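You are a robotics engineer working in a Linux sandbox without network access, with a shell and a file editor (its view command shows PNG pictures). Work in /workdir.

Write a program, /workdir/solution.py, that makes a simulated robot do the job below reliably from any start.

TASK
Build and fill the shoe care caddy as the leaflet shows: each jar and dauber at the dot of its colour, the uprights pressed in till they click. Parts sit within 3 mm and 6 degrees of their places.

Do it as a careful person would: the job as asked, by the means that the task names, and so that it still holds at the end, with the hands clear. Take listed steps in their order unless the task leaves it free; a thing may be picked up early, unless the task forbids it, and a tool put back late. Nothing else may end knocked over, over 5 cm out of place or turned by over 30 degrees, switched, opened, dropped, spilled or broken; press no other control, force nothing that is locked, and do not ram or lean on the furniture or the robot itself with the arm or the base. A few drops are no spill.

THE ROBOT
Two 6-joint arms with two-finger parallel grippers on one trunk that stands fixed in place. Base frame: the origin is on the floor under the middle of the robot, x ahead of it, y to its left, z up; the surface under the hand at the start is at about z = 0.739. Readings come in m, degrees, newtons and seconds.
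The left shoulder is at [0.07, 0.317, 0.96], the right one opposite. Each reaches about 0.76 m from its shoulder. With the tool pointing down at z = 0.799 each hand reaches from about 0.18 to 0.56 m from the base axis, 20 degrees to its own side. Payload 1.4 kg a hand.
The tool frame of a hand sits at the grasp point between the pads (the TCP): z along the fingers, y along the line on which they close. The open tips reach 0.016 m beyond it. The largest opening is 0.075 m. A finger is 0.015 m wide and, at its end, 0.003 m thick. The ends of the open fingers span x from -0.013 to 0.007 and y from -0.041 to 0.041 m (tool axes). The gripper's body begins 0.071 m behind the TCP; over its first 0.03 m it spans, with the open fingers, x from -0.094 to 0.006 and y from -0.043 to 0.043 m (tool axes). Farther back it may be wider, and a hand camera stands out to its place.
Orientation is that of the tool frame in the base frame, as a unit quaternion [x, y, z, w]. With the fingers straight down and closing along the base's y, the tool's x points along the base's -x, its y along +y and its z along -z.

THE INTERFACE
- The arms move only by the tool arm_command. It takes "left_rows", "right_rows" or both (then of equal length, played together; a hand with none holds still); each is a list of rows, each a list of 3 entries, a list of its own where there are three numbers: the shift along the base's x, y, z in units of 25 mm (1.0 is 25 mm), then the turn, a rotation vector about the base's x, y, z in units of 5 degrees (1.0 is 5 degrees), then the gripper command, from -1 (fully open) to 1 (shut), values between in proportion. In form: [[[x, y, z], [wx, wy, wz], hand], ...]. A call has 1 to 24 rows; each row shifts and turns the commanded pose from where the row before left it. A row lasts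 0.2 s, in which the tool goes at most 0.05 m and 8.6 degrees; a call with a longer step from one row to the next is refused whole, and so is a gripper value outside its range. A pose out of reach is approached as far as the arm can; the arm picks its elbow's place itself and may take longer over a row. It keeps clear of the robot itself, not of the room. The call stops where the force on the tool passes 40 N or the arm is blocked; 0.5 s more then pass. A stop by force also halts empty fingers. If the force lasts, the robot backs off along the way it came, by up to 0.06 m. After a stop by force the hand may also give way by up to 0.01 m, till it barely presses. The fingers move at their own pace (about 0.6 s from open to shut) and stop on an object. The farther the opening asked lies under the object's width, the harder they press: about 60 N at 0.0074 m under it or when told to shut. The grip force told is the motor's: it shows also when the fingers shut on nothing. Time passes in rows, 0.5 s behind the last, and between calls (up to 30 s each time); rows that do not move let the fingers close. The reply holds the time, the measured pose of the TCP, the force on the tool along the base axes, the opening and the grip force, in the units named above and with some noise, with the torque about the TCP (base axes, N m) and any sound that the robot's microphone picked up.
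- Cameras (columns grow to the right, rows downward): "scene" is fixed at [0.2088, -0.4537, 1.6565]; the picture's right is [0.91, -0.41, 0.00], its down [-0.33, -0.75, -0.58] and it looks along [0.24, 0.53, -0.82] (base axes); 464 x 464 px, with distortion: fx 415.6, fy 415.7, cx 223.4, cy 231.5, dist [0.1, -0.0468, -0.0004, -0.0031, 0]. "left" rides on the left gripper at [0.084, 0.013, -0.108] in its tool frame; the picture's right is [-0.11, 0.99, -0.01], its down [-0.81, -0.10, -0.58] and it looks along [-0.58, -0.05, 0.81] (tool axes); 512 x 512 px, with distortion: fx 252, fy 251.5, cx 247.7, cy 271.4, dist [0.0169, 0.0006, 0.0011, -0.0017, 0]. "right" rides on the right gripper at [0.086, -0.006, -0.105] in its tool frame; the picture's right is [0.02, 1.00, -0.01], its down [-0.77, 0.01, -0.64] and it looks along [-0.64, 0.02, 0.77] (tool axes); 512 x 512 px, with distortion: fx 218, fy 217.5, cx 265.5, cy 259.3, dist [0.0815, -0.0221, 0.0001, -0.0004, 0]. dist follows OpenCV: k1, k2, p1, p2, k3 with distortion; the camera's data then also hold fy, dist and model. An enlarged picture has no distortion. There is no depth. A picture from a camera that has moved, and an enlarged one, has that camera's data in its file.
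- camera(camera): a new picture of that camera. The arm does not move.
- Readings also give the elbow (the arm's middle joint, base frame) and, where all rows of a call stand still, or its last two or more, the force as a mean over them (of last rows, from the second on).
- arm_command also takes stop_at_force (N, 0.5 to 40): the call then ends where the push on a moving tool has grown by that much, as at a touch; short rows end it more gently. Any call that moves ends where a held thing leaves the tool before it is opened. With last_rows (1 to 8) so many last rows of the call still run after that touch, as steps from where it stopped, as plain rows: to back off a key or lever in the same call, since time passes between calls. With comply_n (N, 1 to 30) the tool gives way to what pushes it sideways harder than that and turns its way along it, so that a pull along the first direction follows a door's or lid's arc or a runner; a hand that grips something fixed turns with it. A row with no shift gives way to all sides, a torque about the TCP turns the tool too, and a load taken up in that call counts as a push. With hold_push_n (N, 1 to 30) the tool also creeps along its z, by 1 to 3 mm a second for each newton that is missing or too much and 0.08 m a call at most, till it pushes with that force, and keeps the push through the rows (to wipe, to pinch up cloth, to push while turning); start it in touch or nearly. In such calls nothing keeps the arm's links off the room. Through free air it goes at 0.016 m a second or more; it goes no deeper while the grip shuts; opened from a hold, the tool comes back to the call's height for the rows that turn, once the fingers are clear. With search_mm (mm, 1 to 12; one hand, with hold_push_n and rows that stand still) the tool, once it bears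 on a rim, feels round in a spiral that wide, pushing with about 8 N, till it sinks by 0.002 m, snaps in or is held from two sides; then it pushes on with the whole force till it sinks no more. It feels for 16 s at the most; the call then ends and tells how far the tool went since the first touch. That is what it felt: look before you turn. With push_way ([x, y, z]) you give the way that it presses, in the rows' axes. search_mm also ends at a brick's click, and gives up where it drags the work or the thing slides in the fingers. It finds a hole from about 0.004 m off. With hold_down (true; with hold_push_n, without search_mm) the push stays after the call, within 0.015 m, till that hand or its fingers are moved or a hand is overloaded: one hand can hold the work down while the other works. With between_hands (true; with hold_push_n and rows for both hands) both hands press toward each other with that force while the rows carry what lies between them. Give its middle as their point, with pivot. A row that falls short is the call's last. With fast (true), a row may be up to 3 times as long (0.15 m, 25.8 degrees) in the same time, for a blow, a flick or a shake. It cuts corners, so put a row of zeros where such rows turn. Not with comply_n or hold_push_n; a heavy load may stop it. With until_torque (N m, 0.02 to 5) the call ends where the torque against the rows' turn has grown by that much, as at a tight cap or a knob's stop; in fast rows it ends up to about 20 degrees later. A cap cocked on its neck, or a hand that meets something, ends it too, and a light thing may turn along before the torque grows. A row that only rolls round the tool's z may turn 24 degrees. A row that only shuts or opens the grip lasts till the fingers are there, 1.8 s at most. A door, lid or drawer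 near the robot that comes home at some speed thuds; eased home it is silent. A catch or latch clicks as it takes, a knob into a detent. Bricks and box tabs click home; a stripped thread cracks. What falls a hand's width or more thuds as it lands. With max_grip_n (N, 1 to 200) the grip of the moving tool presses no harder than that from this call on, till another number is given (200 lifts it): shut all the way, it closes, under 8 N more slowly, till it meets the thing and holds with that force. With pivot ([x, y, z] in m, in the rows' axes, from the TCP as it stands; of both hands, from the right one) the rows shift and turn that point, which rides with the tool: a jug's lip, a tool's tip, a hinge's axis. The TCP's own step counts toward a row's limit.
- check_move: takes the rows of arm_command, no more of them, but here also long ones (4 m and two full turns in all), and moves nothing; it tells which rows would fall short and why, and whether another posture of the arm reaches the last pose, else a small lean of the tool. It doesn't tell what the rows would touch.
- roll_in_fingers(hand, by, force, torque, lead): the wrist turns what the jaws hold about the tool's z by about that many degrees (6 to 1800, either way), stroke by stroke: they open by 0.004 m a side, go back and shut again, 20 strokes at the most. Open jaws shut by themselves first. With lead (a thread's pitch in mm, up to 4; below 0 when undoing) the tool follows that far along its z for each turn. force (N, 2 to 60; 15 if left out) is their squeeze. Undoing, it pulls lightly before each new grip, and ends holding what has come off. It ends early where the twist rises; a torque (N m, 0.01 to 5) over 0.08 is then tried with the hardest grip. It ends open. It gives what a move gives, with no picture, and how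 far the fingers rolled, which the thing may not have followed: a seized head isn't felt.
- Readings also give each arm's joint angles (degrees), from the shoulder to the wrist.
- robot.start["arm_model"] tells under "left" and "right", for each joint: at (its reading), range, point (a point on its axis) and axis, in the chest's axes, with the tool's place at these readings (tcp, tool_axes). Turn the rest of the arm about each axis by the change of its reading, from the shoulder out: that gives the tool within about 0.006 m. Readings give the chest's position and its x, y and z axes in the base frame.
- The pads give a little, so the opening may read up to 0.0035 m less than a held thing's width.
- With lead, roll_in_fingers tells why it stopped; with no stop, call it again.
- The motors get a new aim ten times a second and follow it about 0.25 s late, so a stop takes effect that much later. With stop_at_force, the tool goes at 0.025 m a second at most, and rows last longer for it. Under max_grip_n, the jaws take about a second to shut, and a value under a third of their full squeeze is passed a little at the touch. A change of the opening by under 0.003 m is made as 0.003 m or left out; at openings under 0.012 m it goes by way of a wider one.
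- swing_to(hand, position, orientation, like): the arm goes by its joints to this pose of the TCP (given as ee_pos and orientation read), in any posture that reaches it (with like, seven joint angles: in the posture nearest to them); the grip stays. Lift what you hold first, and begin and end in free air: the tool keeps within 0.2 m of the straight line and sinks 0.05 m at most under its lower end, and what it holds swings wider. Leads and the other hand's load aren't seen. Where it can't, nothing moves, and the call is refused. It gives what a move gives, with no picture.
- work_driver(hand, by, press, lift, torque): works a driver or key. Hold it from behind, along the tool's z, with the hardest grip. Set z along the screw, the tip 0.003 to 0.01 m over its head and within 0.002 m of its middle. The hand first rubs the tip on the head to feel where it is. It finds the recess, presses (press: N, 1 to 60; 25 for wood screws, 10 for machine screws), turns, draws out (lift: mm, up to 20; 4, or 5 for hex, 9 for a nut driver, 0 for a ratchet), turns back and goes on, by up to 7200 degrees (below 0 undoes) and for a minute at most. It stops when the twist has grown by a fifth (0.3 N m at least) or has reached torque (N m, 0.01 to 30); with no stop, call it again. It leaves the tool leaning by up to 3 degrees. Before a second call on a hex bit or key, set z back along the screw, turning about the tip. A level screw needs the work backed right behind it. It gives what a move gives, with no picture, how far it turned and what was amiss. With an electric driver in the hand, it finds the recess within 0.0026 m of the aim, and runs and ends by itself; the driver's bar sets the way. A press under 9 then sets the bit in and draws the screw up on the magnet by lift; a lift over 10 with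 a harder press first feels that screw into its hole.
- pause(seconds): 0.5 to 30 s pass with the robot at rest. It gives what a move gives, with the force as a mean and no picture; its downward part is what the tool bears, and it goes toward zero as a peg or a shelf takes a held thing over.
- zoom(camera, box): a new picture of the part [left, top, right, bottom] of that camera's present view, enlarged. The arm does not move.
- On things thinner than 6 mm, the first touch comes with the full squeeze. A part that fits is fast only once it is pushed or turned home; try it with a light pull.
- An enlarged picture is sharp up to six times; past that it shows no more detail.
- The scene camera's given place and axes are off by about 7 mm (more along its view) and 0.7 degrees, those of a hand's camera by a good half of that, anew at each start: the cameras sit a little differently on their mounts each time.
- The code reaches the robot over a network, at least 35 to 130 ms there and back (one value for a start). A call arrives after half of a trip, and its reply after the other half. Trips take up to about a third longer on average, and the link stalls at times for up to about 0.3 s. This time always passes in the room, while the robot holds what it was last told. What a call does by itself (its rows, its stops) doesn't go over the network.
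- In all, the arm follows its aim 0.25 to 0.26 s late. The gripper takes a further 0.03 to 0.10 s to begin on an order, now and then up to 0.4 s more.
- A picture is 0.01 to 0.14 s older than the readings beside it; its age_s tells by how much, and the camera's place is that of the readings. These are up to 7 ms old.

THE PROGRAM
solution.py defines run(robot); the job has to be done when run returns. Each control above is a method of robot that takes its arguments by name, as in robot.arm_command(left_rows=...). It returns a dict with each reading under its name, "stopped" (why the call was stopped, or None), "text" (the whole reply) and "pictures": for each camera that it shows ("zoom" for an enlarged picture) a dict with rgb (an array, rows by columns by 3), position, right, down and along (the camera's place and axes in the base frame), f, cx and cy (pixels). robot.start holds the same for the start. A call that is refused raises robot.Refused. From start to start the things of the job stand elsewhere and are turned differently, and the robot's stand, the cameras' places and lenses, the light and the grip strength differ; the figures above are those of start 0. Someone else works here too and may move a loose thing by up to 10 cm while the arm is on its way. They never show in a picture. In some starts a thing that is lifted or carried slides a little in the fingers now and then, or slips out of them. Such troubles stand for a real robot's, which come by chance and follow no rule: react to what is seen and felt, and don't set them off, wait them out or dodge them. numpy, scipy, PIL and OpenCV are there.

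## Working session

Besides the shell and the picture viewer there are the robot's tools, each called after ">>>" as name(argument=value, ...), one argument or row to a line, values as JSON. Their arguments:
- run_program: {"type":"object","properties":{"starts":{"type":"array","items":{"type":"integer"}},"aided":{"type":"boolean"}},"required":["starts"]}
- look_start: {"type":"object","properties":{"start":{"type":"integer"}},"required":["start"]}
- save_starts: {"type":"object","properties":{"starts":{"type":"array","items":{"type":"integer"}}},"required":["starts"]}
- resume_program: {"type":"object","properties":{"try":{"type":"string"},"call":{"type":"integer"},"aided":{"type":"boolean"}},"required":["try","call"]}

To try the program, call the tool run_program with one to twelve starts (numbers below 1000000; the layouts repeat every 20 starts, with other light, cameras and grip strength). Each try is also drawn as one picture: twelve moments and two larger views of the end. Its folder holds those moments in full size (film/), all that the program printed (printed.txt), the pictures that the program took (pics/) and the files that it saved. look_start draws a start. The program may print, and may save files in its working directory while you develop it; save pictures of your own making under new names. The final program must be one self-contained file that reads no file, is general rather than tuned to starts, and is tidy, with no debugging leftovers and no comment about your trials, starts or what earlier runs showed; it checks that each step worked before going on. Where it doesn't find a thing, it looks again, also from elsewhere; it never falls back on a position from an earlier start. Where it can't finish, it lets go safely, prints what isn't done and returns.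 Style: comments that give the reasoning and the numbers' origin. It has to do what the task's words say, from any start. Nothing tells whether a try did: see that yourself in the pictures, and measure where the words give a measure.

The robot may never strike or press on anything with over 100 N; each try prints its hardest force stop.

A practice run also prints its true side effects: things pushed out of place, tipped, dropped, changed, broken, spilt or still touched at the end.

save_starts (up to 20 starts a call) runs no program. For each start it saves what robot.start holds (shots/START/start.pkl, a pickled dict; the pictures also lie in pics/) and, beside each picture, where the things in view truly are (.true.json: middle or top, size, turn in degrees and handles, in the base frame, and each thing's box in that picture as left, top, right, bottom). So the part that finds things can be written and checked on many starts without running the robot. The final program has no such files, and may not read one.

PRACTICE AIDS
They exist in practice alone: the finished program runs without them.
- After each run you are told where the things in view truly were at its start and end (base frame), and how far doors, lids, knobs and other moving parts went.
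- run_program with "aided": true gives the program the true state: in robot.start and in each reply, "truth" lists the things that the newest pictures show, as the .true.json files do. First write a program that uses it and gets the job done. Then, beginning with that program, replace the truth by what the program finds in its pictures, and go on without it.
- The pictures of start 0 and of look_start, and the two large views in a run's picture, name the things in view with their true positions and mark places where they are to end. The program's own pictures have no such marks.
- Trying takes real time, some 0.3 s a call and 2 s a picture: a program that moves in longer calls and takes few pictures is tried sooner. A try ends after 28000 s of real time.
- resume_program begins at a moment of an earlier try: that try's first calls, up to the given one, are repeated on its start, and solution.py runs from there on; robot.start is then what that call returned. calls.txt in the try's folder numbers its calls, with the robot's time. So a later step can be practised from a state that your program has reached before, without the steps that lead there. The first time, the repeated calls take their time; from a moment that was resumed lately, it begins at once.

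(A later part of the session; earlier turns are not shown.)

```bash
cd /workdir && cat src/75_seat.py src/80_job.py
```

```text
# ------------------------------------------------------------------------------------------------
# Seating. The fits leave half a millimetre, less than the arms can be trusted for, so both cameras
# measure the part against the box at every step.
# ------------------------------------------------------------------------------------------------
# Jaws centre and square what they hold; it is free only to shift and turn between the pads.
CREEP_SPREAD = spread((1.5, 0.3, 1.5), (0.3, 2, 0.3))      # from one look to the next
GRIP_SPREAD = spread((2.5, 1.2, 2.5), (1, 3, 1))           # as it was taken
SLIP_SPREAD = spread((7, 1.2, 7), (1, 12, 1))              # when it has slid in the fingers
BOX_SPREAD = spread((2, 2, 0.01), (0.001, 0.001, 1))
SEATED_SPREAD = spread(0.8, 0.7)
LOADED_CAMERA_SPREAD = spread(2, 0.5)


class Watch:
    """A picture from each hand, with the box and the given parts in it fitted to both."""

    def __init__(self, room, points, parts):
        self.room = room
        self.views = {arm: arm.look_at(points, 0.035) for arm in room.arms}
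        self.cameras = {arm: Link(view.pose, LOADED_CAMERA_SPREAD) for arm, view in self.views.items()}
        for widening, tries in ((1, 1), (4, 12)):
            self.box = Link(room.box.pose, widening * BOX_SPREAD)
            self.chains = {room.box: [self.box]} | {part: self.seated_chain(part) for part in parts}
            if best_of(tries, self.box, self.links(), lambda: self.fit(3 * MM, *self.chains), 0.7) > 0.5:
                return
        raise Trouble("the box is not where it was")

    def seated_chain(self, part, widening=1):
        return [self.box, Link(inverse(self.room.box.pose) @ seat_of(self.room, part), widening * SEATED_SPREAD)]

    def links(self):
        return [*self.cameras.values(), *(chain[-1] for chain in self.chains.values())]

    def fit(self, tolerance, *judged):
        """Fits all things together, and returns the match of those to be judged."""
        hiding = {self.room.stand, *self.room.things(), *(arm.held for arm in self.views if arm.held)}
        sights = {thing: [Sight(view, thing.shape, self.cameras[arm], chain, hiding - {thing})
                          for arm, view in self.views.items()] for thing, chain in self.chains.items()}
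        fit(sum(sights.values(), []), tolerance)
        return match([sight for thing in judged for sight in sights[thing]])

    def add(self, part, chain, tries, enough):
        """Fits one more part, which hangs on this chain of links. Returns its match."""
        self.chains[part] = chain
        best_of(tries, chain[-1], self.links(), lambda: self.fit(2 * MM, part), enough)
        part.pose = chain[0].pose @ chain[1].pose
        return self.fit(0.8 * MM, part)

    def add_held(self, arm, sigmas, enough=0.9):
        """Fits the part in a hand, allowing it ever more freedom till it matches well enough."""
        part, to_camera = arm.held, inverse(self.views[arm].pose) @ arm.tool
        results = []
        for sigma in sigmas:
            grip = Link(to_camera @ part.in_hand, sigma, to_camera @ shift(PAD * MM * UP))
            tries = 40 if sigma is SLIP_SPREAD else 6
            # More freedom always matches a little better, so it has to earn its place.
            results.append((self.add(part, [self.cameras[arm], grip], tries, enough) - 0.04 * len(results), grip))
            if results[-1][0] > enough - 0.1:
                break
        grip = max(results, key=lambda result: result[0])[1]
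        edges = self.add(part, [self.cameras[arm], grip], 1, enough)
        if edges < 0.35:
            raise Trouble(f"the {part.name} does not sit in the hand as it did")
        part.in_hand = inverse(to_camera) @ grip.pose
        return edges

    def note_poses(self):
        for thing, chain in self.chains.items():
            thing.pose = functools.reduce(np.matmul, [link.pose for link in chain])


def seat_of(room, part):
    """The part's seat, turned to whichever of the poses that look alike is nearest to the part's."""
    seat = room.box.pose @ part.goal
    turn, count = heading(inverse(seat) @ part.pose), len(part.kind.turns)
    if count <= 2:
        turn = np.rint(turn * count / (2 * np.pi)) * 2 * np.pi / count
    return seat @ spin(Z, turn)


def is_in_place(room, part):
    """The task allows 3 mm and 6 degrees; a quarter of that is kept for the measuring error.

    Height is what the cameras measure worst, and a part that was felt to bear has no error in it.
    """
    middle = shift(part.shape.middle)
    miss = difference(seat_of(room, part) @ middle, part.pose @ middle)
    return length(miss[:3] * (1, 1, 0.6)) < 2.25 * MM and length(miss[3:]) < 4.5 * DEG


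def leading_end(part):
    return part.shape.corners[part.shape.corners[:, Z] < 0.5 * MM]


def seat_for_grip(room, arm):
    """The seat of the held part, turned as suits the way it is held."""
    choice = room.arms.index(arm), 0
    stop = seat_stop(room, arm.held, present_grip(arm), room.box.pose, [])
    return stop.pose_for(choice)


def carry_to_seat(room, arm):
    """Posts the other hand to watch, and brings the part over its seat."""
    part, grip, seat = arm.held, inverse(arm.held.in_hand), seat_for_grip(room, arm)
    # What has to be watched is how a part enters its guides, or, if it has none, how it comes to rest.
    poses = seat @ shift(np.outer((part.kind.entry * part.kind.guided, 0, part.kind.entry + HOVER), UP))
    postures = arm.joints_for(np.array([*poses @ grip, seat @ grip @ BACKED_OFF]))
    points = part.kind.balls[::3, :3]
    if part.kind.guided:
        points = np.vstack([points, np.resize(leading_end(part), (len(part.kind.balls) // 2, 3))])
    go_and_view(room, arm.other, apply(poses[0], points + 2 * MM * UP),
                eyes=[(arm.frames(postures[0])[-1] @ arm.mount)[:3, 3]],
                other=arm.balls(np.vstack([postures, arm.joints]), arm.width))
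    room.travel(arm, postures[2])
    arm.settle(poses[2] @ grip, 2 * MM)


def wiggle(arm, frame, radius):
    """Three circles about the frame's z axis; they find an opening, and break the friction in it."""
    angles = np.linspace(0, 6 * np.pi, 23)
    steps = spin(Z, angles)[:, :3, X] * radius * np.abs(np.sin(angles / 6))[:, None] ** 0.5
    arm.play(shift(steps @ frame[:3, :3].T) @ arm.aim)


def press_till_click(arm, clicks):
    """A push fit takes up to about 25 N, and the robot stops a call at 40 N."""
    for force in (10, 16, 22, 28, 33, 33):
        if arm.clicks == clicks:
            arm.play([arm.pressing(arm.joints, -each * UP) for each in (force - 3, force)])
        if arm.clicks == clicks and force > 25 and arm.held:
            wiggle(arm, np.eye(4), 3 * MM)
    # Ease off in stages, or the wrist swings back.
    arm.play([advance(arm.stated_tool, share * arm.lead) for share in (0.7, 0.4, 0.1)])
    return arm.clicks > clicks


def press_home(room, upright):
    """Presses an upright that stands in its seat with the shut fingertips."""
    but = [upright]
    cost, leg = slide_leg(room, upright, holds_at(room, upright, upright.pose, but), upright.pose, upright.pose, but)
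    if np.isinf(cost):
        raise NoWay("no hand reaches the upright to press it")
    close_in(room, upright, leg)
    leg.arm.settle(shift(2 * MM * UP) @ upright.pose @ leg.grip["taking"], 1.2 * MM)
    press_till_click(leg.arm, leg.arm.clicks)
    leg.arm.glide(leg.arm.tool @ BACKED_OFF)


class Fitting:
    """A held part on its way into its seat. Heights count from the seat, along the way in."""

    def __init__(self, room, arm):
        self.room, self.arm, self.part = room, arm, arm.held
        self.entry, self.play = self.part.kind.entry, self.part.kind.play
        self.free_lead = arm.lead
        self.edges = 1.0
        self.look(GRIP_SPREAD)

    def look(self, sigma=CREEP_SPREAD):
        room, arm, part = self.room, self.arm, self.part
        part.pose = arm.tool @ part.in_hand
        watch = Watch(room, part.corners, part.mates)
        self.edges = watch.add_held(arm, [sigma, SLIP_SPREAD], self.edges - 0.08)
        watch.note_poses()
        # The mates have play in their own seats, and the part has to follow their tops.
        strays = [place(mate.pose - seat_of(room, mate), mate.shape.size * UP) for mate in part.mates]
        seat = shift(np.mean(strays or [0 * UP], 0)) @ seat_of(room, part)
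        # The seat is counted from the part as it was seen, so that the arm's remaining error drops out.
        self.seat = arm.tool @ part.in_hand @ inverse(part.pose) @ seat

    def offsets(self):
        """Of the part's leading end from where it belongs: as last seen, plus what the arm did since."""
        end = leading_end(self.part)
        return apply(inverse(self.seat) @ self.arm.tool @ self.part.in_hand, end) - end

    @property
    def height(self):
        return self.offsets()[:, Z].mean()

    @property
    def aside(self):
        return length(self.offsets()[:, :2]).max()

    def tool_for(self, height):
        return self.seat @ shift(height * UP) @ inverse(self.part.in_hand)

    def push(self):
        """The lead that contact has built up, in the seat's axes; 10 mm are 3 to 7 N."""
        return (self.arm.lead - self.free_lead)[:3] @ self.seat[:3, :3]

    def relax(self):
        self.arm.play([advance(self.arm.stated_tool, self.free_lead)])

    def line_up(self, height):
        """Brings the part square over its opening. Fine moves hunt, so a few are as good as many."""
        arm = self.arm
        if arm.room(arm.joints_for(np.array([self.tool_for(0), self.tool_for(height)]))).min() < 0:
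            raise Trouble(f"the wrist cannot turn the {self.part.name} square as it sits in the hand")
        arm.settle(self.tool_for(height + 3 * MM), 1.2 * MM)
        self.look()
        for _ in range(3):
            if self.aside > self.play:
                arm.settle(self.tool_for(height), 0.6 * MM)
                self.look()
        self.free_lead = arm.lead
        if self.aside > self.play + 3 * MM:
            raise arm.mishap(f"the {self.part.name} does not line up with its seat")

    def push_in(self, bottom):
        """Goes in by steps. False if the part hangs up before it is down to the given height."""
        # A peg has no floor under it, so it is aimed at its place and not beyond.
        deepest, stalls = 0 if self.part.kind.name == "peg" else -2 * MM, 0
        for _ in range(25):
            before = self.height
            self.arm.glide(self.tool_for(max(self.height - 5 * MM, deepest)), 2.5 * MM)
            self.look()
            if self.height < 0.5 * MM or (self.height < bottom and self.push()[Z] < -4 * MM):
                return True
            if self.height > max(before - MM, bottom):
                wiggle(self.arm, self.seat, (3 + 1.5 * stalls) * MM)
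                self.look()
            stalls = stalls + 1 if self.height > max(before - MM, bottom) else 0
            if stalls > 2 or length(self.push()[:2]) > 10 * MM or self.push()[Z] < -20 * MM:
                break
        return self.height < bottom

    def lower(self):
        """No walls guide a jar or the brush, so it is centred while it barely clears the floor."""
        for height, rounds in ((9 * MM, 1), (1.5 * MM, 4)):
            for allowed in np.linspace(0.8, 1.6, rounds) * MM:
                for _ in range(6):
                    # Once it bears on something, more corrections would only drag the box along.
                    if length(self.push()) > 12 * MM:
                        height = self.height + 1.5 * MM
                        self.relax()
                    if self.aside > allowed or abs(self.height - height) > 1.5 * MM:
                        self.arm.correct(self.tool_for(height))
                self.look()
                if self.aside < allowed + 0.3 * MM and self.height < height + 2 * MM:
                    break
        return self.height < 7 * MM


def seat_part(room, arm):
    """Puts the held part in, lets go, and looks whether it sits right."""
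    fitting, part, clicks = Fitting(room, arm), arm.held, arm.clicks
    # An upright's catch holds it about 1.5 mm up until it is pressed.
    has_catch = part.kind.name == "upright"
    bottom = {"upright": 3.5, "peg": 1.8}.get(part.kind.name, 2.5) * MM
    for _ in range(4):
        fitting.line_up(fitting.entry + 2.5 * MM)
        if fitting.push_in(bottom) if part.kind.guided else fitting.lower():
            break
        fitting.relax()
    else:
        arm.settle(fitting.tool_for(fitting.entry + HOVER), 3 * MM)
        raise Trouble(f"the {part.name} hangs up {fitting.height / MM:.0f} mm short of its seat")
    fast = not has_catch or press_till_click(arm, clicks)
    if part.kind.guided:
        fitting.relax()
    part.tie_to(room.box)
    let_go(arm)

    watch = Watch(room, part.corners, part.mates)
    edges = watch.add(part, [watch.box, Link(part.local, 2 * SEATED_SPREAD)], 6, 0.85)
    watch.note_poses()
    print("SEATED", round(edges, 2), (twist(inverse(seat_of(room, part)) @ part.pose) / spread(1, 1)).round(1), fast)
    if edges < 0.35 or not is_in_place(room, part):
        raise Trouble(f"the {part.name} does not sit in its place")
    if not fast:
        raise Trouble(f"the {part.name} did not click")
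    part.done = True
# ------------------------------------------------------------------------------------------------
# The job.
# ------------------------------------------------------------------------------------------------
def dot_colours(room, views, dots):
    """The creams' names for three dots: red, brown and black are ever less red, in any light."""
    redness = []
    for dot in dots:
        points = apply(room.box.pose, circle(dot, 2.0) * room.scale * MM)
        redness.append(np.median([tint(view.colours_at(points))[:, 0]
                                  for view in best_views(views, points + MM * UP, [room.box], 5)]))
    return [CREAMS[rank] for rank in np.argsort(np.argsort(redness)[::-1])]


def list_parts(room, views):
    """The parts in the leaflet's order, each with its place in the box."""
    kinds = kinds_of_parts(room.scale)
    pose, room.box = room.box.pose, Part(kinds["box"])
    room.box.pose = pose
    jars = dot_colours(room, views, [(x, JAR_Y, BOX_FLOOR) for x in DOT_X])
    daubers = dot_colours(room, views, [(x + SMALL_DOT_OFFSET, DAUBER_Y, BOX_HEIGHT) for x in DOT_X])

    def part(name, x, y, z=0.0, colour=None, turn=np.eye(4)):
        return Part(kinds[name], colour, shift(np.array([x, y, BOX_FLOOR + z]) * room.scale * MM) @ turn)

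    spine = part("long divider", 0, SPINE_Y)
    ribs = [part("short divider", x, SPINE_Y - SHORT_SLOT_Y) for x in (-SHORT_X, SHORT_X)]
    filling = [part("brush", 0, BRUSH_Y),
               *[part("jar", x, JAR_Y, colour=colour) for x, colour in zip(DOT_X, jars)],
               *[part("dauber", x, DAUBER_Y, colour=colour) for x, colour in zip(DOT_X, daubers)]]
    uprights = [part("upright", x, SPINE_Y) for x in (-MORTISE_X, MORTISE_X)]
    bar = part("bar", 0, SPINE_Y, SHOULDER)
    pegs = [part("peg", x, SPINE_Y + PEG_TIP_Y, PEG_HOLE, turn=ON_SIDE) for x in (-MORTISE_X, MORTISE_X)]
    bar.mates = uprights
    for rib, peg, upright in zip(ribs, pegs, uprights):
        rib.mates, peg.mates = [spine], [upright]
    return [spine, *ribs, *filling, *uprights, bar, *pegs]


def get_ready(room):
    """Calibrates the arms and finds the box, the parts and the free table."""
    for arm in room.arms:
        # Shut jaws hide the least. Straight up is the one way known to be free.
        arm.opening = 4 * MM
        arm.play([shift(UP * max(0, room.table + 0.26 - arm.aim[Z, 3])) @ arm.aim])
    for arm in room.arms:
        room.park(arm)
    views = calibrate(room)
    learn_table_colour(room, views)
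    room.parts = list_parts(room, views)
    find_walls(room, Overview(room, views))
    look_everywhere(room, views, 4)


def place_box(room):
    for leg in plan_box_move(room):
        slide(room, room.box, leg._replace(start=room.box.pose))
        if not look_closely(room, room.box, 6):
            raise Trouble("the box is not where it was left")


def advance_part(room, part):
    """Takes a part one leg further on its way into the box."""
    if part.pose is None:
        raise Trouble(f"the {part.name} is not to be seen")
    holder = next((arm for arm in room.arms if arm.held is part), None)
    cost, leg = plan_carry(room, part, holder)
    print("PLAN", round(cost, 1), leg.arm.name, leg.end is not None)
    if cost > 4 and not (holder or part.kind.rack or part.box) and (draw := plan_draw(room, part)):
        slide(room, part, draw)
        stray = 20
    elif np.isinf(cost):
        raise Trouble(f"there is no way to bring the {part.name} to its place")
    else:
        if not holder:
            pick_up(room, part, leg)
        if leg.end is None:
            carry_to_seat(room, leg.arm)
            seat_part(room, leg.arm)
            return
        put_down(room, part, leg)
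        stray = 5
    if not look_closely(room, part, stray):
        raise Trouble(f"the {part.name} is not where it was left")


def recover(room, failures):
    """Frees the hands and looks at everything anew; the more often it has failed, the closer."""
    for arm in room.arms:
        back_away(room, arm)
    for arm in room.arms:
        # A grip that keeps failing is given up, so that the part is taken anew.
        if arm.held and failures % 3 == 0:
            set_aside(room, arm)
    look_everywhere(room, [], min(3 + failures, 6))


def secure_uprights(room):
    """A pop tells that an upright was pulled out of its catch. It does not tell which, so all are pressed."""
    for part in room.parts:
        if part.kind.name == "upright" and part.done:
            press_home(room, part)
    for arm in room.arms:
        del arm.sounds["pop"]


def build(room):
    """Takes the leaflet's steps in their order. Gives up when one of them has failed eight times."""
    failures, legs = collections.Counter(), collections.Counter()
    troubled = box_placed = False
    while True:
        part = next((part for part in room.parts if not part.done), None)
        try:
            if troubled:
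                recover(room, failures[part])
                troubled = False
            elif not box_placed:
                box_placed = True
                place_box(room)
            elif room.arms[0].sounds["pop"]:
                secure_uprights(room)
            elif part:
                legs[part] += 1
                advance_part(room, part)
            else:
                return
        except Trouble as trouble:
            print(f"Trouble: {trouble}.")
            failures[part] += 1
            troubled = True
        if failures[part] == 8 or legs[part] == 20:
            return


def run(robot):
    room = Room(robot)
    for _ in range(3):
        try:
            get_ready(room)
            build(room)
            break
        except Trouble as trouble:
            print(f"Trouble: {trouble}.")
    for step, arm in itertools.product((back_away, set_aside, Room.park), room.arms):
        with contextlib.suppress(Trouble):
            if arm.held or step is not set_aside:
                step(room, arm)
    missing = [part.name for part in room.parts if not part.done] if room.parts else ["all parts"]
    print(f"Not done: {', '.join(missing)}." if missing else "The caddy is built and filled.")
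```

```bash
cd /workdir && cat src/30_vision.py src/60_find.py
```

```text
# ------------------------------------------------------------------------------------------------
# Pictures, and the fit of shapes to the edges in them.
# ------------------------------------------------------------------------------------------------
CAMERA_SPREAD = spread(1.2, 0.25)       # of a hand camera's pose once the arm is calibrated


class View:
    """An enlarged picture from a hand's camera; enlarged pictures are free of distortion."""

    def __init__(self, picture, arm):
        self.rgb = cv2.GaussianBlur(np.asarray(picture["rgb"], np.uint8), (0, 0), 0.8)
        self.size = len(self.rgb)
        self.focal = picture["f"]
        self.centre = np.array([picture["cx"], picture["cy"]])
        self.stated_pose = stated_camera(picture)
        self.arm = arm
        self.postures = [(each, each.joints, each.width) for each in (arm, arm.other)]
        self.labels = None
        self.relocate()

    def relocate(self):
        """Works out, by the present calibration, where the camera and both arms were."""
        self.pose = self.arm.true_camera(self.postures[0][1], self.stated_pose)
        self.balls = np.vstack([arm.balls(joints, width) for arm, joints, width in self.postures])

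    def pixels(self, points):
        """Where points given in the camera's frame show."""
        return points[..., :2] / np.maximum(points[..., 2:], MM) * self.focal + self.centre

    def frames(self, pixels):
        return ((pixels > 4) & (pixels < self.size - 5)).all(-1)

    def colours(self, pixels):
        where = np.asarray(pixels, np.float32).reshape(len(pixels), -1, 2)
        found = cv2.remap(self.rgb, where, None, cv2.INTER_LINEAR, borderMode=cv2.BORDER_REPLICATE)
        return found.reshape(pixels.shape[:-1] + (3,)).astype(np.float32)

    def colours_at(self, points):
        return self.colours(self.pixels(apply(inverse(self.pose), points)))

    def on_level(self, pixels, height):
        """Where the rays through these pixels meet a level plane."""
        rays = np.c_[(pixels - self.centre) / self.focal, np.ones(len(pixels))] @ self.pose[:3, :3].T
        return self.pose[:3, 3] + rays * (height - self.pose[Z, 3]) / np.minimum(rays[:, 2:], -0.05)

    def shows(self, points, things=()):
        """Which points of the room are in the picture and behind neither an arm nor a thing."""
        shown = self.frames(self.pixels(apply(inverse(self.pose), points)))
        shown[shown] = in_sight(self.pose[:3, 3], points[shown], self.balls, things)
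        return shown

    def edges_across(self, pixels, normals, reach):
        """The four strongest edges within reach of each pixel along its normal: offset, weight."""
        steps = np.arange(-reach - 2, reach + 3)
        line = pixels[:, None] + steps[:, None] * normals[:, None]
        aside = (normals[:, ::-1] * (-1.5, 1.5))[:, None]
        profile = sum(self.colours(line + side * aside) for side in (-1, 0, 1)) / 3
        slope = length(profile[:, 2:] - profile[:, :-2])
        before, here, after = slope[:, :-2], slope[:, 1:-1], slope[:, 2:]
        contrast = here * ((here > before) & (here >= after)) / (length(profile[:, 2:-2]) + 40)
        offsets = steps[2:-2] + (before - after) / np.minimum(2 * (before + after) - 4 * here, -1e-6)
        best = np.argsort(-contrast, axis=1)[:, :4]
        # Grain and noise stay near 2 % contrast; an edge between two faces has 10 % or more.
        weights = np.clip((np.take_along_axis(contrast, best, 1) - 0.02) / 0.08, 0, 1)
        return np.take_along_axis(offsets, best, 1), weights


def stated_camera(picture):
    pose = shift(picture["position"])
    axes = np.array([picture["right"], picture["down"], picture["along"]]).T
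    pose[:3, :3] = Rotation.from_matrix(axes).as_matrix()
    return pose


def in_sight(eye, points, balls, things=()):
    """Which points have a free line to the eye. 3 mm on each ball close the gaps between them."""
    rays, centres = unit(points - eye), balls[:, :3] - eye
    along = rays @ centres.T
    passes = length(centres) ** 2 - along ** 2 > (balls[:, 3] + 3 * MM) ** 2
    # The balls of the camera's own housing and stalk lie at the eye, out of its view.
    aside = (along < 0) | (along > length(points - eye)[:, None]) | (length(centres) < 0.05)
    free = (passes | aside).all(1)
    for thing in things:
        centre = thing.middle - eye
        near = free & (length(np.cross(rays, centre)) < thing.shape.radius)
        if near.any():
            local = inverse(thing.pose)
            free[near] = ~thing.shape.crossed(place(local, eye), apply(local, points[near]),
                                              0.7 * MM).any(1)
    return free


class Link:
    """An uncertain pose. Its spread is given in the frame of the pivot, which it turns about."""

    def __init__(self, pose, sigma, pivot=None):
        self.pivot = pose if pivot is None else pivot
        self.rest = inverse(self.pivot) @ pose
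        self.sigma = sigma
        self.change = np.zeros(6)

    @property
    def pose(self):
        return self.pivot @ nudge(self.change) @ self.rest


class Sight:
    """The edges of a shape that a view shows.

    camera is the view's own link and chain leads from the room to the shape, so one fit can join
    both cameras, the box and a part that hangs on one camera's hand.
    """

    def __init__(self, view, shape, camera, chain, hiding=(), floor=None):
        self.view, self.camera, self.chain = view, camera, chain
        to_camera = self.frames()[0]
        index = shape.edges_seen_from(inverse(to_camera)[:3, 3])
        # Keep a point every few pixels, so that far and foreshortened edges count for less.
        ends = [view.pixels(apply(to_camera, shape.points[index] + side * shape.steps[index]))
                for side in (-0.5, 0.5)]
        drawn = np.cumsum(length(ends[1] - ends[0]) * view.frames(ends[0]) * view.frames(ends[1]))
        index = index[np.diff(drawn // max(3.0, drawn.max(initial=0) / 600), prepend=0) > 0]
        shown = view.shows(apply(view.pose @ to_camera, shape.points[index]), hiding)
        if floor is not None:
            shown &= apply(camera.pose @ to_camera, shape.points[index])[:, Z] > floor
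        self.points, self.steps = shape.points[index[shown]], shape.steps[index[shown]]
        self.found = np.zeros(len(self.points))

    def frames(self):
        """The shape's frame and each link's pivot, as the camera has them."""
        frame = inverse(self.camera.pose)
        pivots = [(self.camera, -1, frame @ self.camera.pivot @ shift(self.camera.change[:3]))]
        for link in self.chain:
            pivots.append((link, 1, frame @ link.pivot @ shift(link.change[:3])))
            frame = frame @ link.pose
        return frame, pivots

    def search(self, tolerance):
        """Looks for edges on both sides of where the links now put the shape's."""
        frame = self.frames()[0]
        points = apply(frame, self.points)
        pixels = self.view.pixels(points)
        ahead = self.view.pixels(apply(frame, self.points + 0.1 * self.steps))
        self.normals = unit(ahead - pixels)[:, ::-1] * (1, -1)
        self.per_metre = self.view.focal / max(np.median(points[:, Z]), 0.05)
        self.window = max(tolerance * self.per_metre, 0.7)
        offsets, self.weights = self.view.edges_across(pixels, self.normals,
                                                       int(2.5 * self.window) + 1)
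        self.targets = (pixels * self.normals).sum(1)[:, None] + offsets

    def equations(self, links):
        """Weighted misses of the edge points, and how they change with the links."""
        frame, pivots = self.frames()
        points = apply(frame, self.points)
        misses = self.targets - (self.view.pixels(points) * self.normals).sum(1)[:, None]
        belief = self.weights * np.exp(-0.5 * (misses / self.window) ** 2)
        total = belief.sum(1)
        self.found = np.minimum(1.3 * total / (total + 0.3), 1)
        depth = np.maximum(points[:, 2:], MM)
        inward = -(self.normals * points[:, :2]).sum(1, keepdims=True) / depth
        slope = np.c_[self.normals, inward] * self.view.focal / depth
        rows = np.zeros((len(points), len(links), 6))
        for link, sign, pivot in pivots:
            lever = np.cross(points - pivot[:3, 3], slope)
            rows[:, links.index(link)] += sign * np.c_[slope @ pivot[:3, :3], lever @ pivot[:3, :3]]
        # Neighbouring points share the model's error, so each counts as good to only about 1 mm.
        weight = np.sqrt(self.found / (2 + (MM * self.per_metre) ** 2 + (2 * self.window) ** 2))
        return (rows.reshape(len(points), -1) * weight[:, None],
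                (belief * misses).sum(1) / (total + 1e-9) * weight)


def fit(sights, tolerance, finest=0.3 * MM):
    """Moves the links till the edges match, narrowing the search. Returns the information matrix."""
    links = list(dict.fromkeys(link for s in sights for link in (s.camera, *s.chain)))
    sigma = np.concatenate([link.sigma for link in links])
    sights = [sight for sight in sights if len(sight.points)]
    rounds = int(np.ceil(np.log(tolerance / finest) / np.log(1.7))) + 1
    for window in np.geomspace(tolerance, finest, rounds):
        for sight in sights:
            sight.search(window)
        for _ in range(3):
            information = np.diag(sigma ** -2.0)
            pull = -np.concatenate([link.change for link in links]) / sigma ** 2
            for sight in sights:
                rows, misses = sight.equations(links)
                information += rows.T @ rows
                pull += rows.T @ misses
            for link, step in zip(links, np.linalg.solve(information, pull).reshape(-1, 6)):
                link.change = link.change + step
    return information


def match(sights):
    """The share of the expected edge points that the last fit found; a few points prove nothing.

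    Any straight strip has a plank's long edges, so the edges of a rarer direction count for more.
    """
    found = np.concatenate([sight.found for sight in sights])
    ways = np.concatenate([np.abs(sight.steps).argmax(1) for sight in sights])
    weights = (np.bincount(ways)[ways] + 20.0) ** -0.8
    return found @ weights / (weights.sum() + 1e-9) * min(len(found) / 30, 1)


def best_of(tries, link, links, fit_once, enough=0.95):
    """Repeats a fit with one link started at random. Keeps the best one and returns its match.

    A thin part's two edges look alike, so a single fit may settle on the wrong one.
    """
    start, results = [each.change for each in links], []
    while len(results) < tries and not any(quality > enough for quality, _ in results):
        for each, change in zip(links, start):
            each.change = change
        if results:
            link.change = link.change + RANDOM.normal(size=6) * link.sigma
        results.append((fit_once(), [each.change for each in links]))
    quality, best = max(results, key=lambda result: result[0])
    for each, change in zip(links, best):
        each.change = change
    return quality
# ------------------------------------------------------------------------------------------------
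# Finding the parts: colour tells where one may be, and its edges prove it and place it.
# ------------------------------------------------------------------------------------------------
# Typical looks, lit and shaded, taken from pictures: tint (red, blue) and log brightness, each less
# the table's in the same picture, which takes out the light's and the camera's cast.
LOOKS = {"table": [(0, 0, 0), (0, 0, -0.5)],
         "pale": [(0.14, 0.07, 0.2), (0.13, 0.05, -0.3)],
         "black": [(0.12, 0.08, -1.25), (0.13, 0, -2.2)],
         "wood": [(0.35, -0.2, 0.25), (0.46, -0.33, 0), (0.47, -0.42, -0.4), (0.48, -0.53, -1)],
         "dark wood": [(0.33, 0, -0.35), (0.42, -0.12, -0.6), (0.35, -0.15, -1.1)],
         "brown": [(0.58, -0.24, -0.1), (0.66, -0.42, -0.4), (0.65, -0.25, -0.9)],
         "red": [(1, 0.1, -0.2), (1.35, 0.25, -0.1), (1.5, 0.25, -0.8)],
         "blue": [(-0.3, 0.5, -0.4)]}
PAINTS = list(LOOKS)
UNSEEN = 0
# The right shape in the right place matches to 0.8 and more, a wrong one to 0.6 at most.
FOUND = 0.7
# Tall things hide others, and a small one could be seen in a piece of a large one.
SEARCH_ORDER = ("upright", "bar", "brush", "jar", "dauber", "long divider", "short divider", "peg")
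CELL_PLACES = MAP_ORIGIN + CELL * np.moveaxis(np.indices(MAP_CELLS), 0, -1)


def learn_table_colour(room, views):
    """Each camera's colour for the table, from a circle round the box, most of which is bare."""
    points = circle(room.box.pose[:3, 3], room.box.shape.radius + 0.02)
    for arm in room.arms:
        colours = np.vstack([view.colours_at(points)[view.shows(points)]
                             for view in views if view.arm is arm])
        arm.table_tint = np.median(tint(colours), 0)
        arm.table_light = np.median(colours.max(1))


def paint_labels(room, view):
    """For every second pixel, a bit for each paint that it may have; the robot is blanked out."""
    rgb = view.rgb[::2, ::2]
    tints, light = tint(rgb) - view.arm.table_tint, rgb.max(-1) + np.float32(4)
    bare = length(tints) < 0.08
    usual = np.percentile(light[bare], 60) if bare.mean() > 0.05 else view.arm.table_light
    # Shade changes the brightness about five times as much as the tint.
    features = np.dstack([tints, 0.2 * np.log(light / usual)])
    misses = np.array([np.min([length(features - np.float32(look) * np.float32((1, 1, 0.2)))
                               for look in looks], 0) for looks in LOOKS.values()])
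    # Woods differ among themselves as much as from the brown cream, so a near second counts too.
    slack = np.reshape([0.12 * (paint in ("wood", "brown")) for paint in PAINTS], (-1, 1, 1))
    labels = np.packbits(misses <= misses.min(0) + slack, axis=0, bitorder="little")[0]
    coarse = np.arange(3, view.size, 8)
    blocked = ~in_sight(view.pose[:3, 3], view.on_level(grid(coarse, coarse), room.table + 0.02),
                        view.balls, [room.stand])
    blocked = ndimage.binary_dilation(blocked.reshape(len(coarse), -1).T, iterations=2)
    labels[cv2.resize(blocked.astype(np.uint8), labels.shape) > 0] = UNSEEN
    return labels


class Overview:
    """Views laid over each other on level planes. They agree where a surface lies in the plane."""

    def __init__(self, room, views):
        self.room, self.views = room, list(views)
        for view in views:
            if view.labels is None:
                view.labels = paint_labels(room, view)

    def layer(self, view, height, hiding):
        """The view's labels on the map cells at this height, but for those behind the given things."""
        plane = np.array([(0, CELL, 0, 0), (CELL, 0, 0, 0), (*MAP_ORIGIN, height, 1)]).T
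        local = (inverse(view.pose) @ plane)[:3]
        lens = np.array([(view.focal, 0, view.centre[0]), (0, view.focal, view.centre[1]), (0, 0, 2)])
        layer = cv2.warpPerspective(view.labels, lens @ local, MAP_CELLS[::-1], borderValue=UNSEEN,
< truncated lines 288-291 >
...     eye = view.pose[:3, 3]
        for corners in (apply(thing.pose, solid) for thing in hiding for solid in thing.shape.solids):
            if height < corners[:, Z].max() < eye[Z] - 0.01:
                stretch = (eye[Z] - height) / (eye[Z] - np.maximum(corners[:, 2:], height))
                fill_cells(layer, eye + stretch * (corners - eye), UNSEEN)
        return layer

    def share(self, paint, heights, hiding, if_unseen):
        """For each map cell, the share of the views that see this paint there at all these heights."""
        layers = np.array([[self.layer(view, height, hiding) for height in heights] for view in self.views])
        return (((layers >> PAINTS.index(paint) & 1).all(1).sum(0, np.float32) + 0.5 * if_unseen)
                / ((layers != UNSEEN).all(1).sum(0, np.float32) + 0.5))

    def guesses(self, part, rest, count):
        """The likeliest poses for a part resting this way, with a score of up to 1 for each."""
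        shape = part.shape
        rest = shift(place(rest, shape.middle) * (-1, -1, 0) + self.room.table * UP) @ rest
        reach = np.arange(-int(shape.radius / CELL) - 6, int(shape.radius / CELL) + 7) * CELL
        plan = grid(reach, reach)

        def inside(height, paint=None):
            points = apply(inverse(rest), np.c_[plan, np.full(len(plan), height)])
            chosen = [paint in (None, each) for each in shape.paints]
            return (shape.distances(points)[:, chosen] < 0).any(1)

        # Cut each piece a little under its top: its paint should fill the cut and end at its rim.
        # On that plane its sides smear towards the camera, and on a lower one away from it, so what
        # both planes have in common is the cut alone.
        floor = self.room.table + part.kind.rack * part.racked
        spans = [np.maximum(apply(rest, solid)[:, Z], floor) for solid in shape.solids]
        hiding, cuts = self.room.things([part]), []
        for paint, top, bottom in {(paint, round(z.max(), 3), round(z.min(), 3))
                                   for paint, z in zip(shape.paints, spans) if paint}:
            high = max(top - 4 * MM, (top + bottom) / 2)
            cut = inside(high, paint)
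            if (cut & ~inside(high + 8 * MM)).sum() > 0.25 * cut.sum():
                away = ndimage.distance_transform_edt(~cut.reshape(len(reach), -1)).ravel() * CELL
                share = self.share(part.colour if paint == "cream" else paint,
                                   (high, max(bottom + top - high, high - 20 * MM)), hiding, 0.35)
                cuts.append((share, plan[cut], plan[(away > 4 * MM) & (away < 10 * MM)]))

        # Only places that put the largest cut's middle on the right paint are scored.
        share, cut, _ = max(cuts, key=lambda each: len(each[1]))
        stride = 1 if len(cut) < 400 else 2
        likely = (ndimage.maximum_filter(share, 3) > 0.4) & ~footprints(hiding, 0)
        places = CELL_PLACES[::stride, ::stride][likely[::stride, ::stride]]
        places = places[beyond(self.room.table_edges, places) < 0.05]
        alike = len(part.kind.turns) if abs(rest[Z, Z]) > 0.99 else 1
        yaws = np.arange(0, 2 * np.pi / alike, min(4 * MM / shape.radius, 10 * DEG))
        found = []
        for turn in spin(Z, yaws[:1] if alike > 2 else yaws):
            middles = places - turn[:2, :2] @ cut.mean(0)
            scores = np.mean([sign * 2 * plane[cells_at(middles[:, None] + probes[::len(probes) // 40 + 1]
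                                                        @ turn[:2, :2].T)].mean(1)
                              for plane, *both in cuts for sign, probes in zip((1, -1), both)], 0)
            for _ in range(count if len(scores) else 0):
                best = np.argmax(scores)
                found.append((scores[best], shift((*middles[best], 0)) @ turn @ rest))
                scores[length(middles - middles[best]) < 0.02] = 0
        guesses = []
        for score, pose in sorted(found, key=lambda guess: -guess[0]):
            if score > 0.15 and all(length(place(pose - other, shape.middle)) > 0.02 for _, other in guesses):
                guesses.append((score, pose))
        return guesses[:count]


def best_views(views, points, hiding, count):
    """The views that show the points largest, from sides as different as may be."""
    rays = np.array([view.pose[:3, 3] for view in views]) - points.mean(0)
    worth = np.array([view.shows(points, hiding).mean() ** 2 * view.focal for view in views]) / length(rays)
    chosen = []
    while len(chosen) < count and worth.max() > 0:
        best = np.argmax(worth)
        chosen.append(views[best])
        worth *= np.minimum(length(unit(rays) - unit(rays[best])) / 0.4 + 0.05, 1)
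        worth[best] = 0
    return chosen


def fit_resting(room, part, views, millimetres, tries):
    """Fits a resting part that is about so far off its pose. Returns the match and the pose.

    From one view, the pose is such that the part lies right for that view's hand, errors and all.
    """
    hiding = room.things(but=[part]) + [room.stand]
    views = best_views(views, apply(part.pose, part.kind.balls[:, :3]), hiding, 5)
    if not views:
        return 0, part.pose
    # Parts in a rack have a little play, and a round part shows no turn about its own axis.
    loose = 1.5 if part.kind.rack else 0.3
    reach = length((part.corners - part.middle)[:, :2]).max()
    yaw = 0.1 if len(part.kind.turns) > 2 and abs(part.pose[Z, Z]) > 0.9 else millimetres * MM / reach / DEG
    link = Link(part.pose, spread((millimetres, millimetres, loose), (loose, loose, yaw)), shift(part.middle))
    cameras = [Link(view.pose, CAMERA_SPREAD) for view in views]

    def fit_once(tolerance):
        sights = [Sight(view, part.shape, camera, [link], hiding, room.table + part.kind.rack * part.racked + MM)
                  for view, camera in zip(views, cameras)]
        fit(sights, tolerance, 0.5 * MM)
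        return match(sights)

    best_of(tries, link, [link, *cameras], lambda: fit_once(np.clip(millimetres / 2, 3, 10) * MM), 0.85)
    if any(twin.kind is part.kind and length(place(link.pose, part.shape.middle) - twin.middle) < 6 * MM
           for twin in room.things(but=[part])):
        return 0, part.pose         # that is another part, which is known already
    return fit_once(MM), (views[0].pose @ inverse(cameras[0].pose) @ link.pose if len(views) == 1 else link.pose)


def fit_table_edge(room, views, start, end):
    """The match and the ends of the straight edge that runs near these two points on the table."""
    along = end - start
    pose = shift((*(start + end) / 2, room.table)) @ spin(Z, np.arctan2(along[Y], along[X]))
    shape = Shape(1, Piece([-UP[None]], [np.outer((-0.5, 0.5, 0, 0), (length(along) / MM, 0, 0))]))
    link, hiding = Link(pose, spread((0.01, 10, 0.01), (0.01, 0.01, 1))), room.things() + [room.stand]
    sights = [Sight(view, shape, Link(view.pose, CAMERA_SPREAD / 3), [link], hiding)
              for view in best_views(views, apply(pose, shape.points[::20]), hiding, 6)]

    def fit_once():
        fit(sights, 6 * MM, MM)
        return match(sights)

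    return best_of(16, link, [link], fit_once) if sights else 0, apply(link.pose, shape.points[[0, -1]])[:, :2]


def find_walls(room, overview):
    """Walls stand at the table's edges, so the arms keep above the table and the robot's stand."""
    # A wall may look green in spots; only wide patches that most views agree on count as table.
    share = overview.share("table", [room.table], room.things(), room.bare)
    patches, _ = ndimage.label(ndimage.binary_opening(share > 0.6, iterations=5))
    sure = (patches > 0) & (np.bincount(patches.ravel())[patches] * CELL ** 2 > 0.01)
    top = ConvexHull(CELL_PLACES[sure | footprints(room.things(), 15 * MM)])
    room.table_edges = top.equations
    # Colour gives the outline only to 15 mm, and jars stand that near a wall, so long sides are fitted.
    outline = cv2.approxPolyDP(top.points[top.vertices].astype(np.float32), 0.015, True)[:, 0]
    points, walls = [top.points, FREE_AT_FIRST], []
    for start, end in zip(outline, np.roll(outline, -1, 0)):
        if length(end - start) > 0.25:
            edges, ends = fit_table_edge(room, overview.views, start, end)
            outward = unit(ends[1] - ends[0])[::-1] * (1, -1)
            # The side that the robot stands at has no wall. Elsewhere a slit of 5 mm or more shows.
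            if edges > FOUND and ends[0] @ outward > 0.3:
                points.append(ends + 5 * MM * outward)
                walls.append([*outward, -points[-1][0] @ outward])
    room.walls = np.vstack([ConvexHull(np.vstack(points)).equations, *walls])


def footprints(things, margin):
    """The map cells that lie under these things or within the margin of them."""
    outside = np.ones(MAP_CELLS, np.uint8)
    for thing in things:
        fill_cells(outside, thing.corners, 0)
    return cv2.distanceTransform(outside, cv2.DIST_L2, 5) <= margin / CELL


def map_clutter(room, overview):
    """Whatever is neither bare table nor a part of the kit is in the way."""
    racked = [part for part in room.things() if part.racked and part.kind.rack]
    bare = ndimage.binary_opening(overview.share("table", [room.table], room.things(), room.bare) > 0.2, iterations=2)
    bare = ndimage.binary_closing(bare | footprints(room.things(racked), 15 * MM), iterations=3)
    # No view reaches the table right behind a part; a patch that ends there is taken to be bare.
    patches, _ = ndimage.label(~bare)
    away = ~footprints(room.things(racked), 0.07) | footprints(racked, 0)
    room.bare = bare | ~np.isin(patches, patches[away])
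    # Heights are not seen. Rods and boards lie under 35 mm; a wide patch may be the standing leaflet.
    heights = np.minimum(35 * MM + ndimage.distance_transform_edt(~room.bare) * CELL, TALLEST)
    for part in sorted(racked, key=lambda part: part.kind.rack):
        room.racks[footprints([part], 45 * MM)] = part.kind.rack
    cluttered = ~room.bare & (beyond(room.table_edges, CELL_PLACES) < -15 * MM)
    room.clutter = ndimage.maximum_filter(np.where(room.racks, room.racks, heights) * cluttered, 5)


def close_views(room, part, count=2):
    """Enlarged views of a part from different sides."""
    arm = min(room.free_arms(), key=lambda arm: length(part.middle - arm.shoulder))
    room.park(arm.other)
    points, views = apply(part.pose, part.kind.balls[:, :3]), []
    for _ in range(count):
        go_and_view(room, arm, points, [part], [view.pose[:3, 3] for view in views])
        views.append(arm.look_at(points, 0.03))
    return views


def slot_evidence(room, part, views):
    """Above zero if a short divider's slot shows at the end where its pose has it, else below.

    Through the slot one sees the rack or the table, unlike the wood on both sides of it.
    """
    evidence = 0.0
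    for view in views:
        face = np.sign(place(inverse(part.pose), view.pose[:3, 3])[X]) * DIVIDER_THICKNESS / 2
        spots = grid([face], SHORT_SLOT_Y + np.array([-5.8, -1.7, 0, 1.7, 5.8]), (11.5, 12.3, 13.1))
        ends = [apply(part.pose, spots * (1, end, 1) * room.scale * MM) for end in (1, -1)]
        if view.shows(np.vstack(ends), room.things([part])).all():
            for sign, points in zip((1, -1), ends):
                colours = np.log(view.colours_at(points) + 8).reshape(5, 3, 3).mean(1)
                evidence += sign * length(colours[1:4, None] - colours[[0, 4]]).min(1).mean()
    return evidence


def look_closely(room, part, millimetres, other_views=()):
    """Whether the part rests within about that distance of its pose, which is then corrected."""
    views = close_views(room, part)
    for reach in (millimetres, 2 * millimetres + 3):
        edges, pose = fit_resting(room, part, [*views, *other_views], reach, min(3 * reach, 60))
        if edges > FOUND:
            break
    print("CLOSE", part.name, round(edges, 2), (difference(part.pose, pose) / spread(1, 1)).round()[[0, 1, 5]])
    if edges > FOUND:
        part.pose = pose
        if part.kind.name == "short divider" and not part.done and slot_evidence(room, part, views) < 0:
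            part.pose = pose @ spin(Z, np.pi)
    return edges > FOUND


def find_part(room, overview, part, rests):
    """Whether a close look bears out one of the places that the overview suggests for the part."""
    candidates = []
    for rest in rests:
        part.racked = rest is part.kind.rests[0]
        # Colour does not tell how a standing upright is turned, nor which way round the box is.
        unclear = {"upright": range(0, 180, 30), "box": (0, 180)} if rest[Z, Z] > 0.9 else {}
        turns = spin(Z, np.radians(unclear.get(part.kind.name, [0])))
        for colour, guess in overview.guesses(part, rest, 4):
            fits = []
            for part.pose in guess @ turns:
                fits.append(fit_resting(room, part, overview.views, 3, 1 + 2 // len(turns)))
            edges, pose = max(fits, key=lambda each: each[0])
            # The kit is laid out round its box; far things are more likely to be something else.
            candidates.append((colour + edges - 0.5 * length(part.middle - room.box.middle), pose, part.racked))
    for _, part.pose, part.racked in sorted(candidates, key=lambda candidate: -candidate[0])[:3]:
        with contextlib.suppress(Trouble):
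            if look_closely(room, part, 3, overview.views):
                return True
    return False


def is_there(room, overview, part):
    edges, pose = fit_resting(room, part, overview.views, 3, 3)
    if edges > FOUND:
        part.pose = pose
    return edges > FOUND or look_closely(room, part, 6)


def take_stock(room, views):
    """Checks where everything is, finds what is not there, and maps the free table."""
    overview, box_pose = Overview(room, views), room.box.pose
    find_walls(room, overview)
    if not (is_there(room, overview, room.box) or find_part(room, overview, room.box, room.box.kind.rests)):
        room.box.pose = box_pose
        raise Trouble("the box is not to be found")
    for part in room.things(but=[room.box]):
        if not is_there(room, overview, part):
            part.box, part.pose, part.done = None, None, False
    for rests in (slice(1), slice(None)):       # first as they were laid out, then fallen over too
        for part in sorted(room.parts, key=lambda part: SEARCH_ORDER.index(part.kind.name)):
            if part.pose is None and not find_part(room, overview, part, part.kind.rests[rests]):
                part.pose = None
    find_walls(room, overview)
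    map_clutter(room, overview)


def look_everywhere(room, views, count):
    """Surveys the table and takes stock; from more places if a part is still missing."""
    for _ in range(2):
        take_stock(room, survey(room, views, count))
        if all(part.pose is not None for part in room.parts):
            break
```

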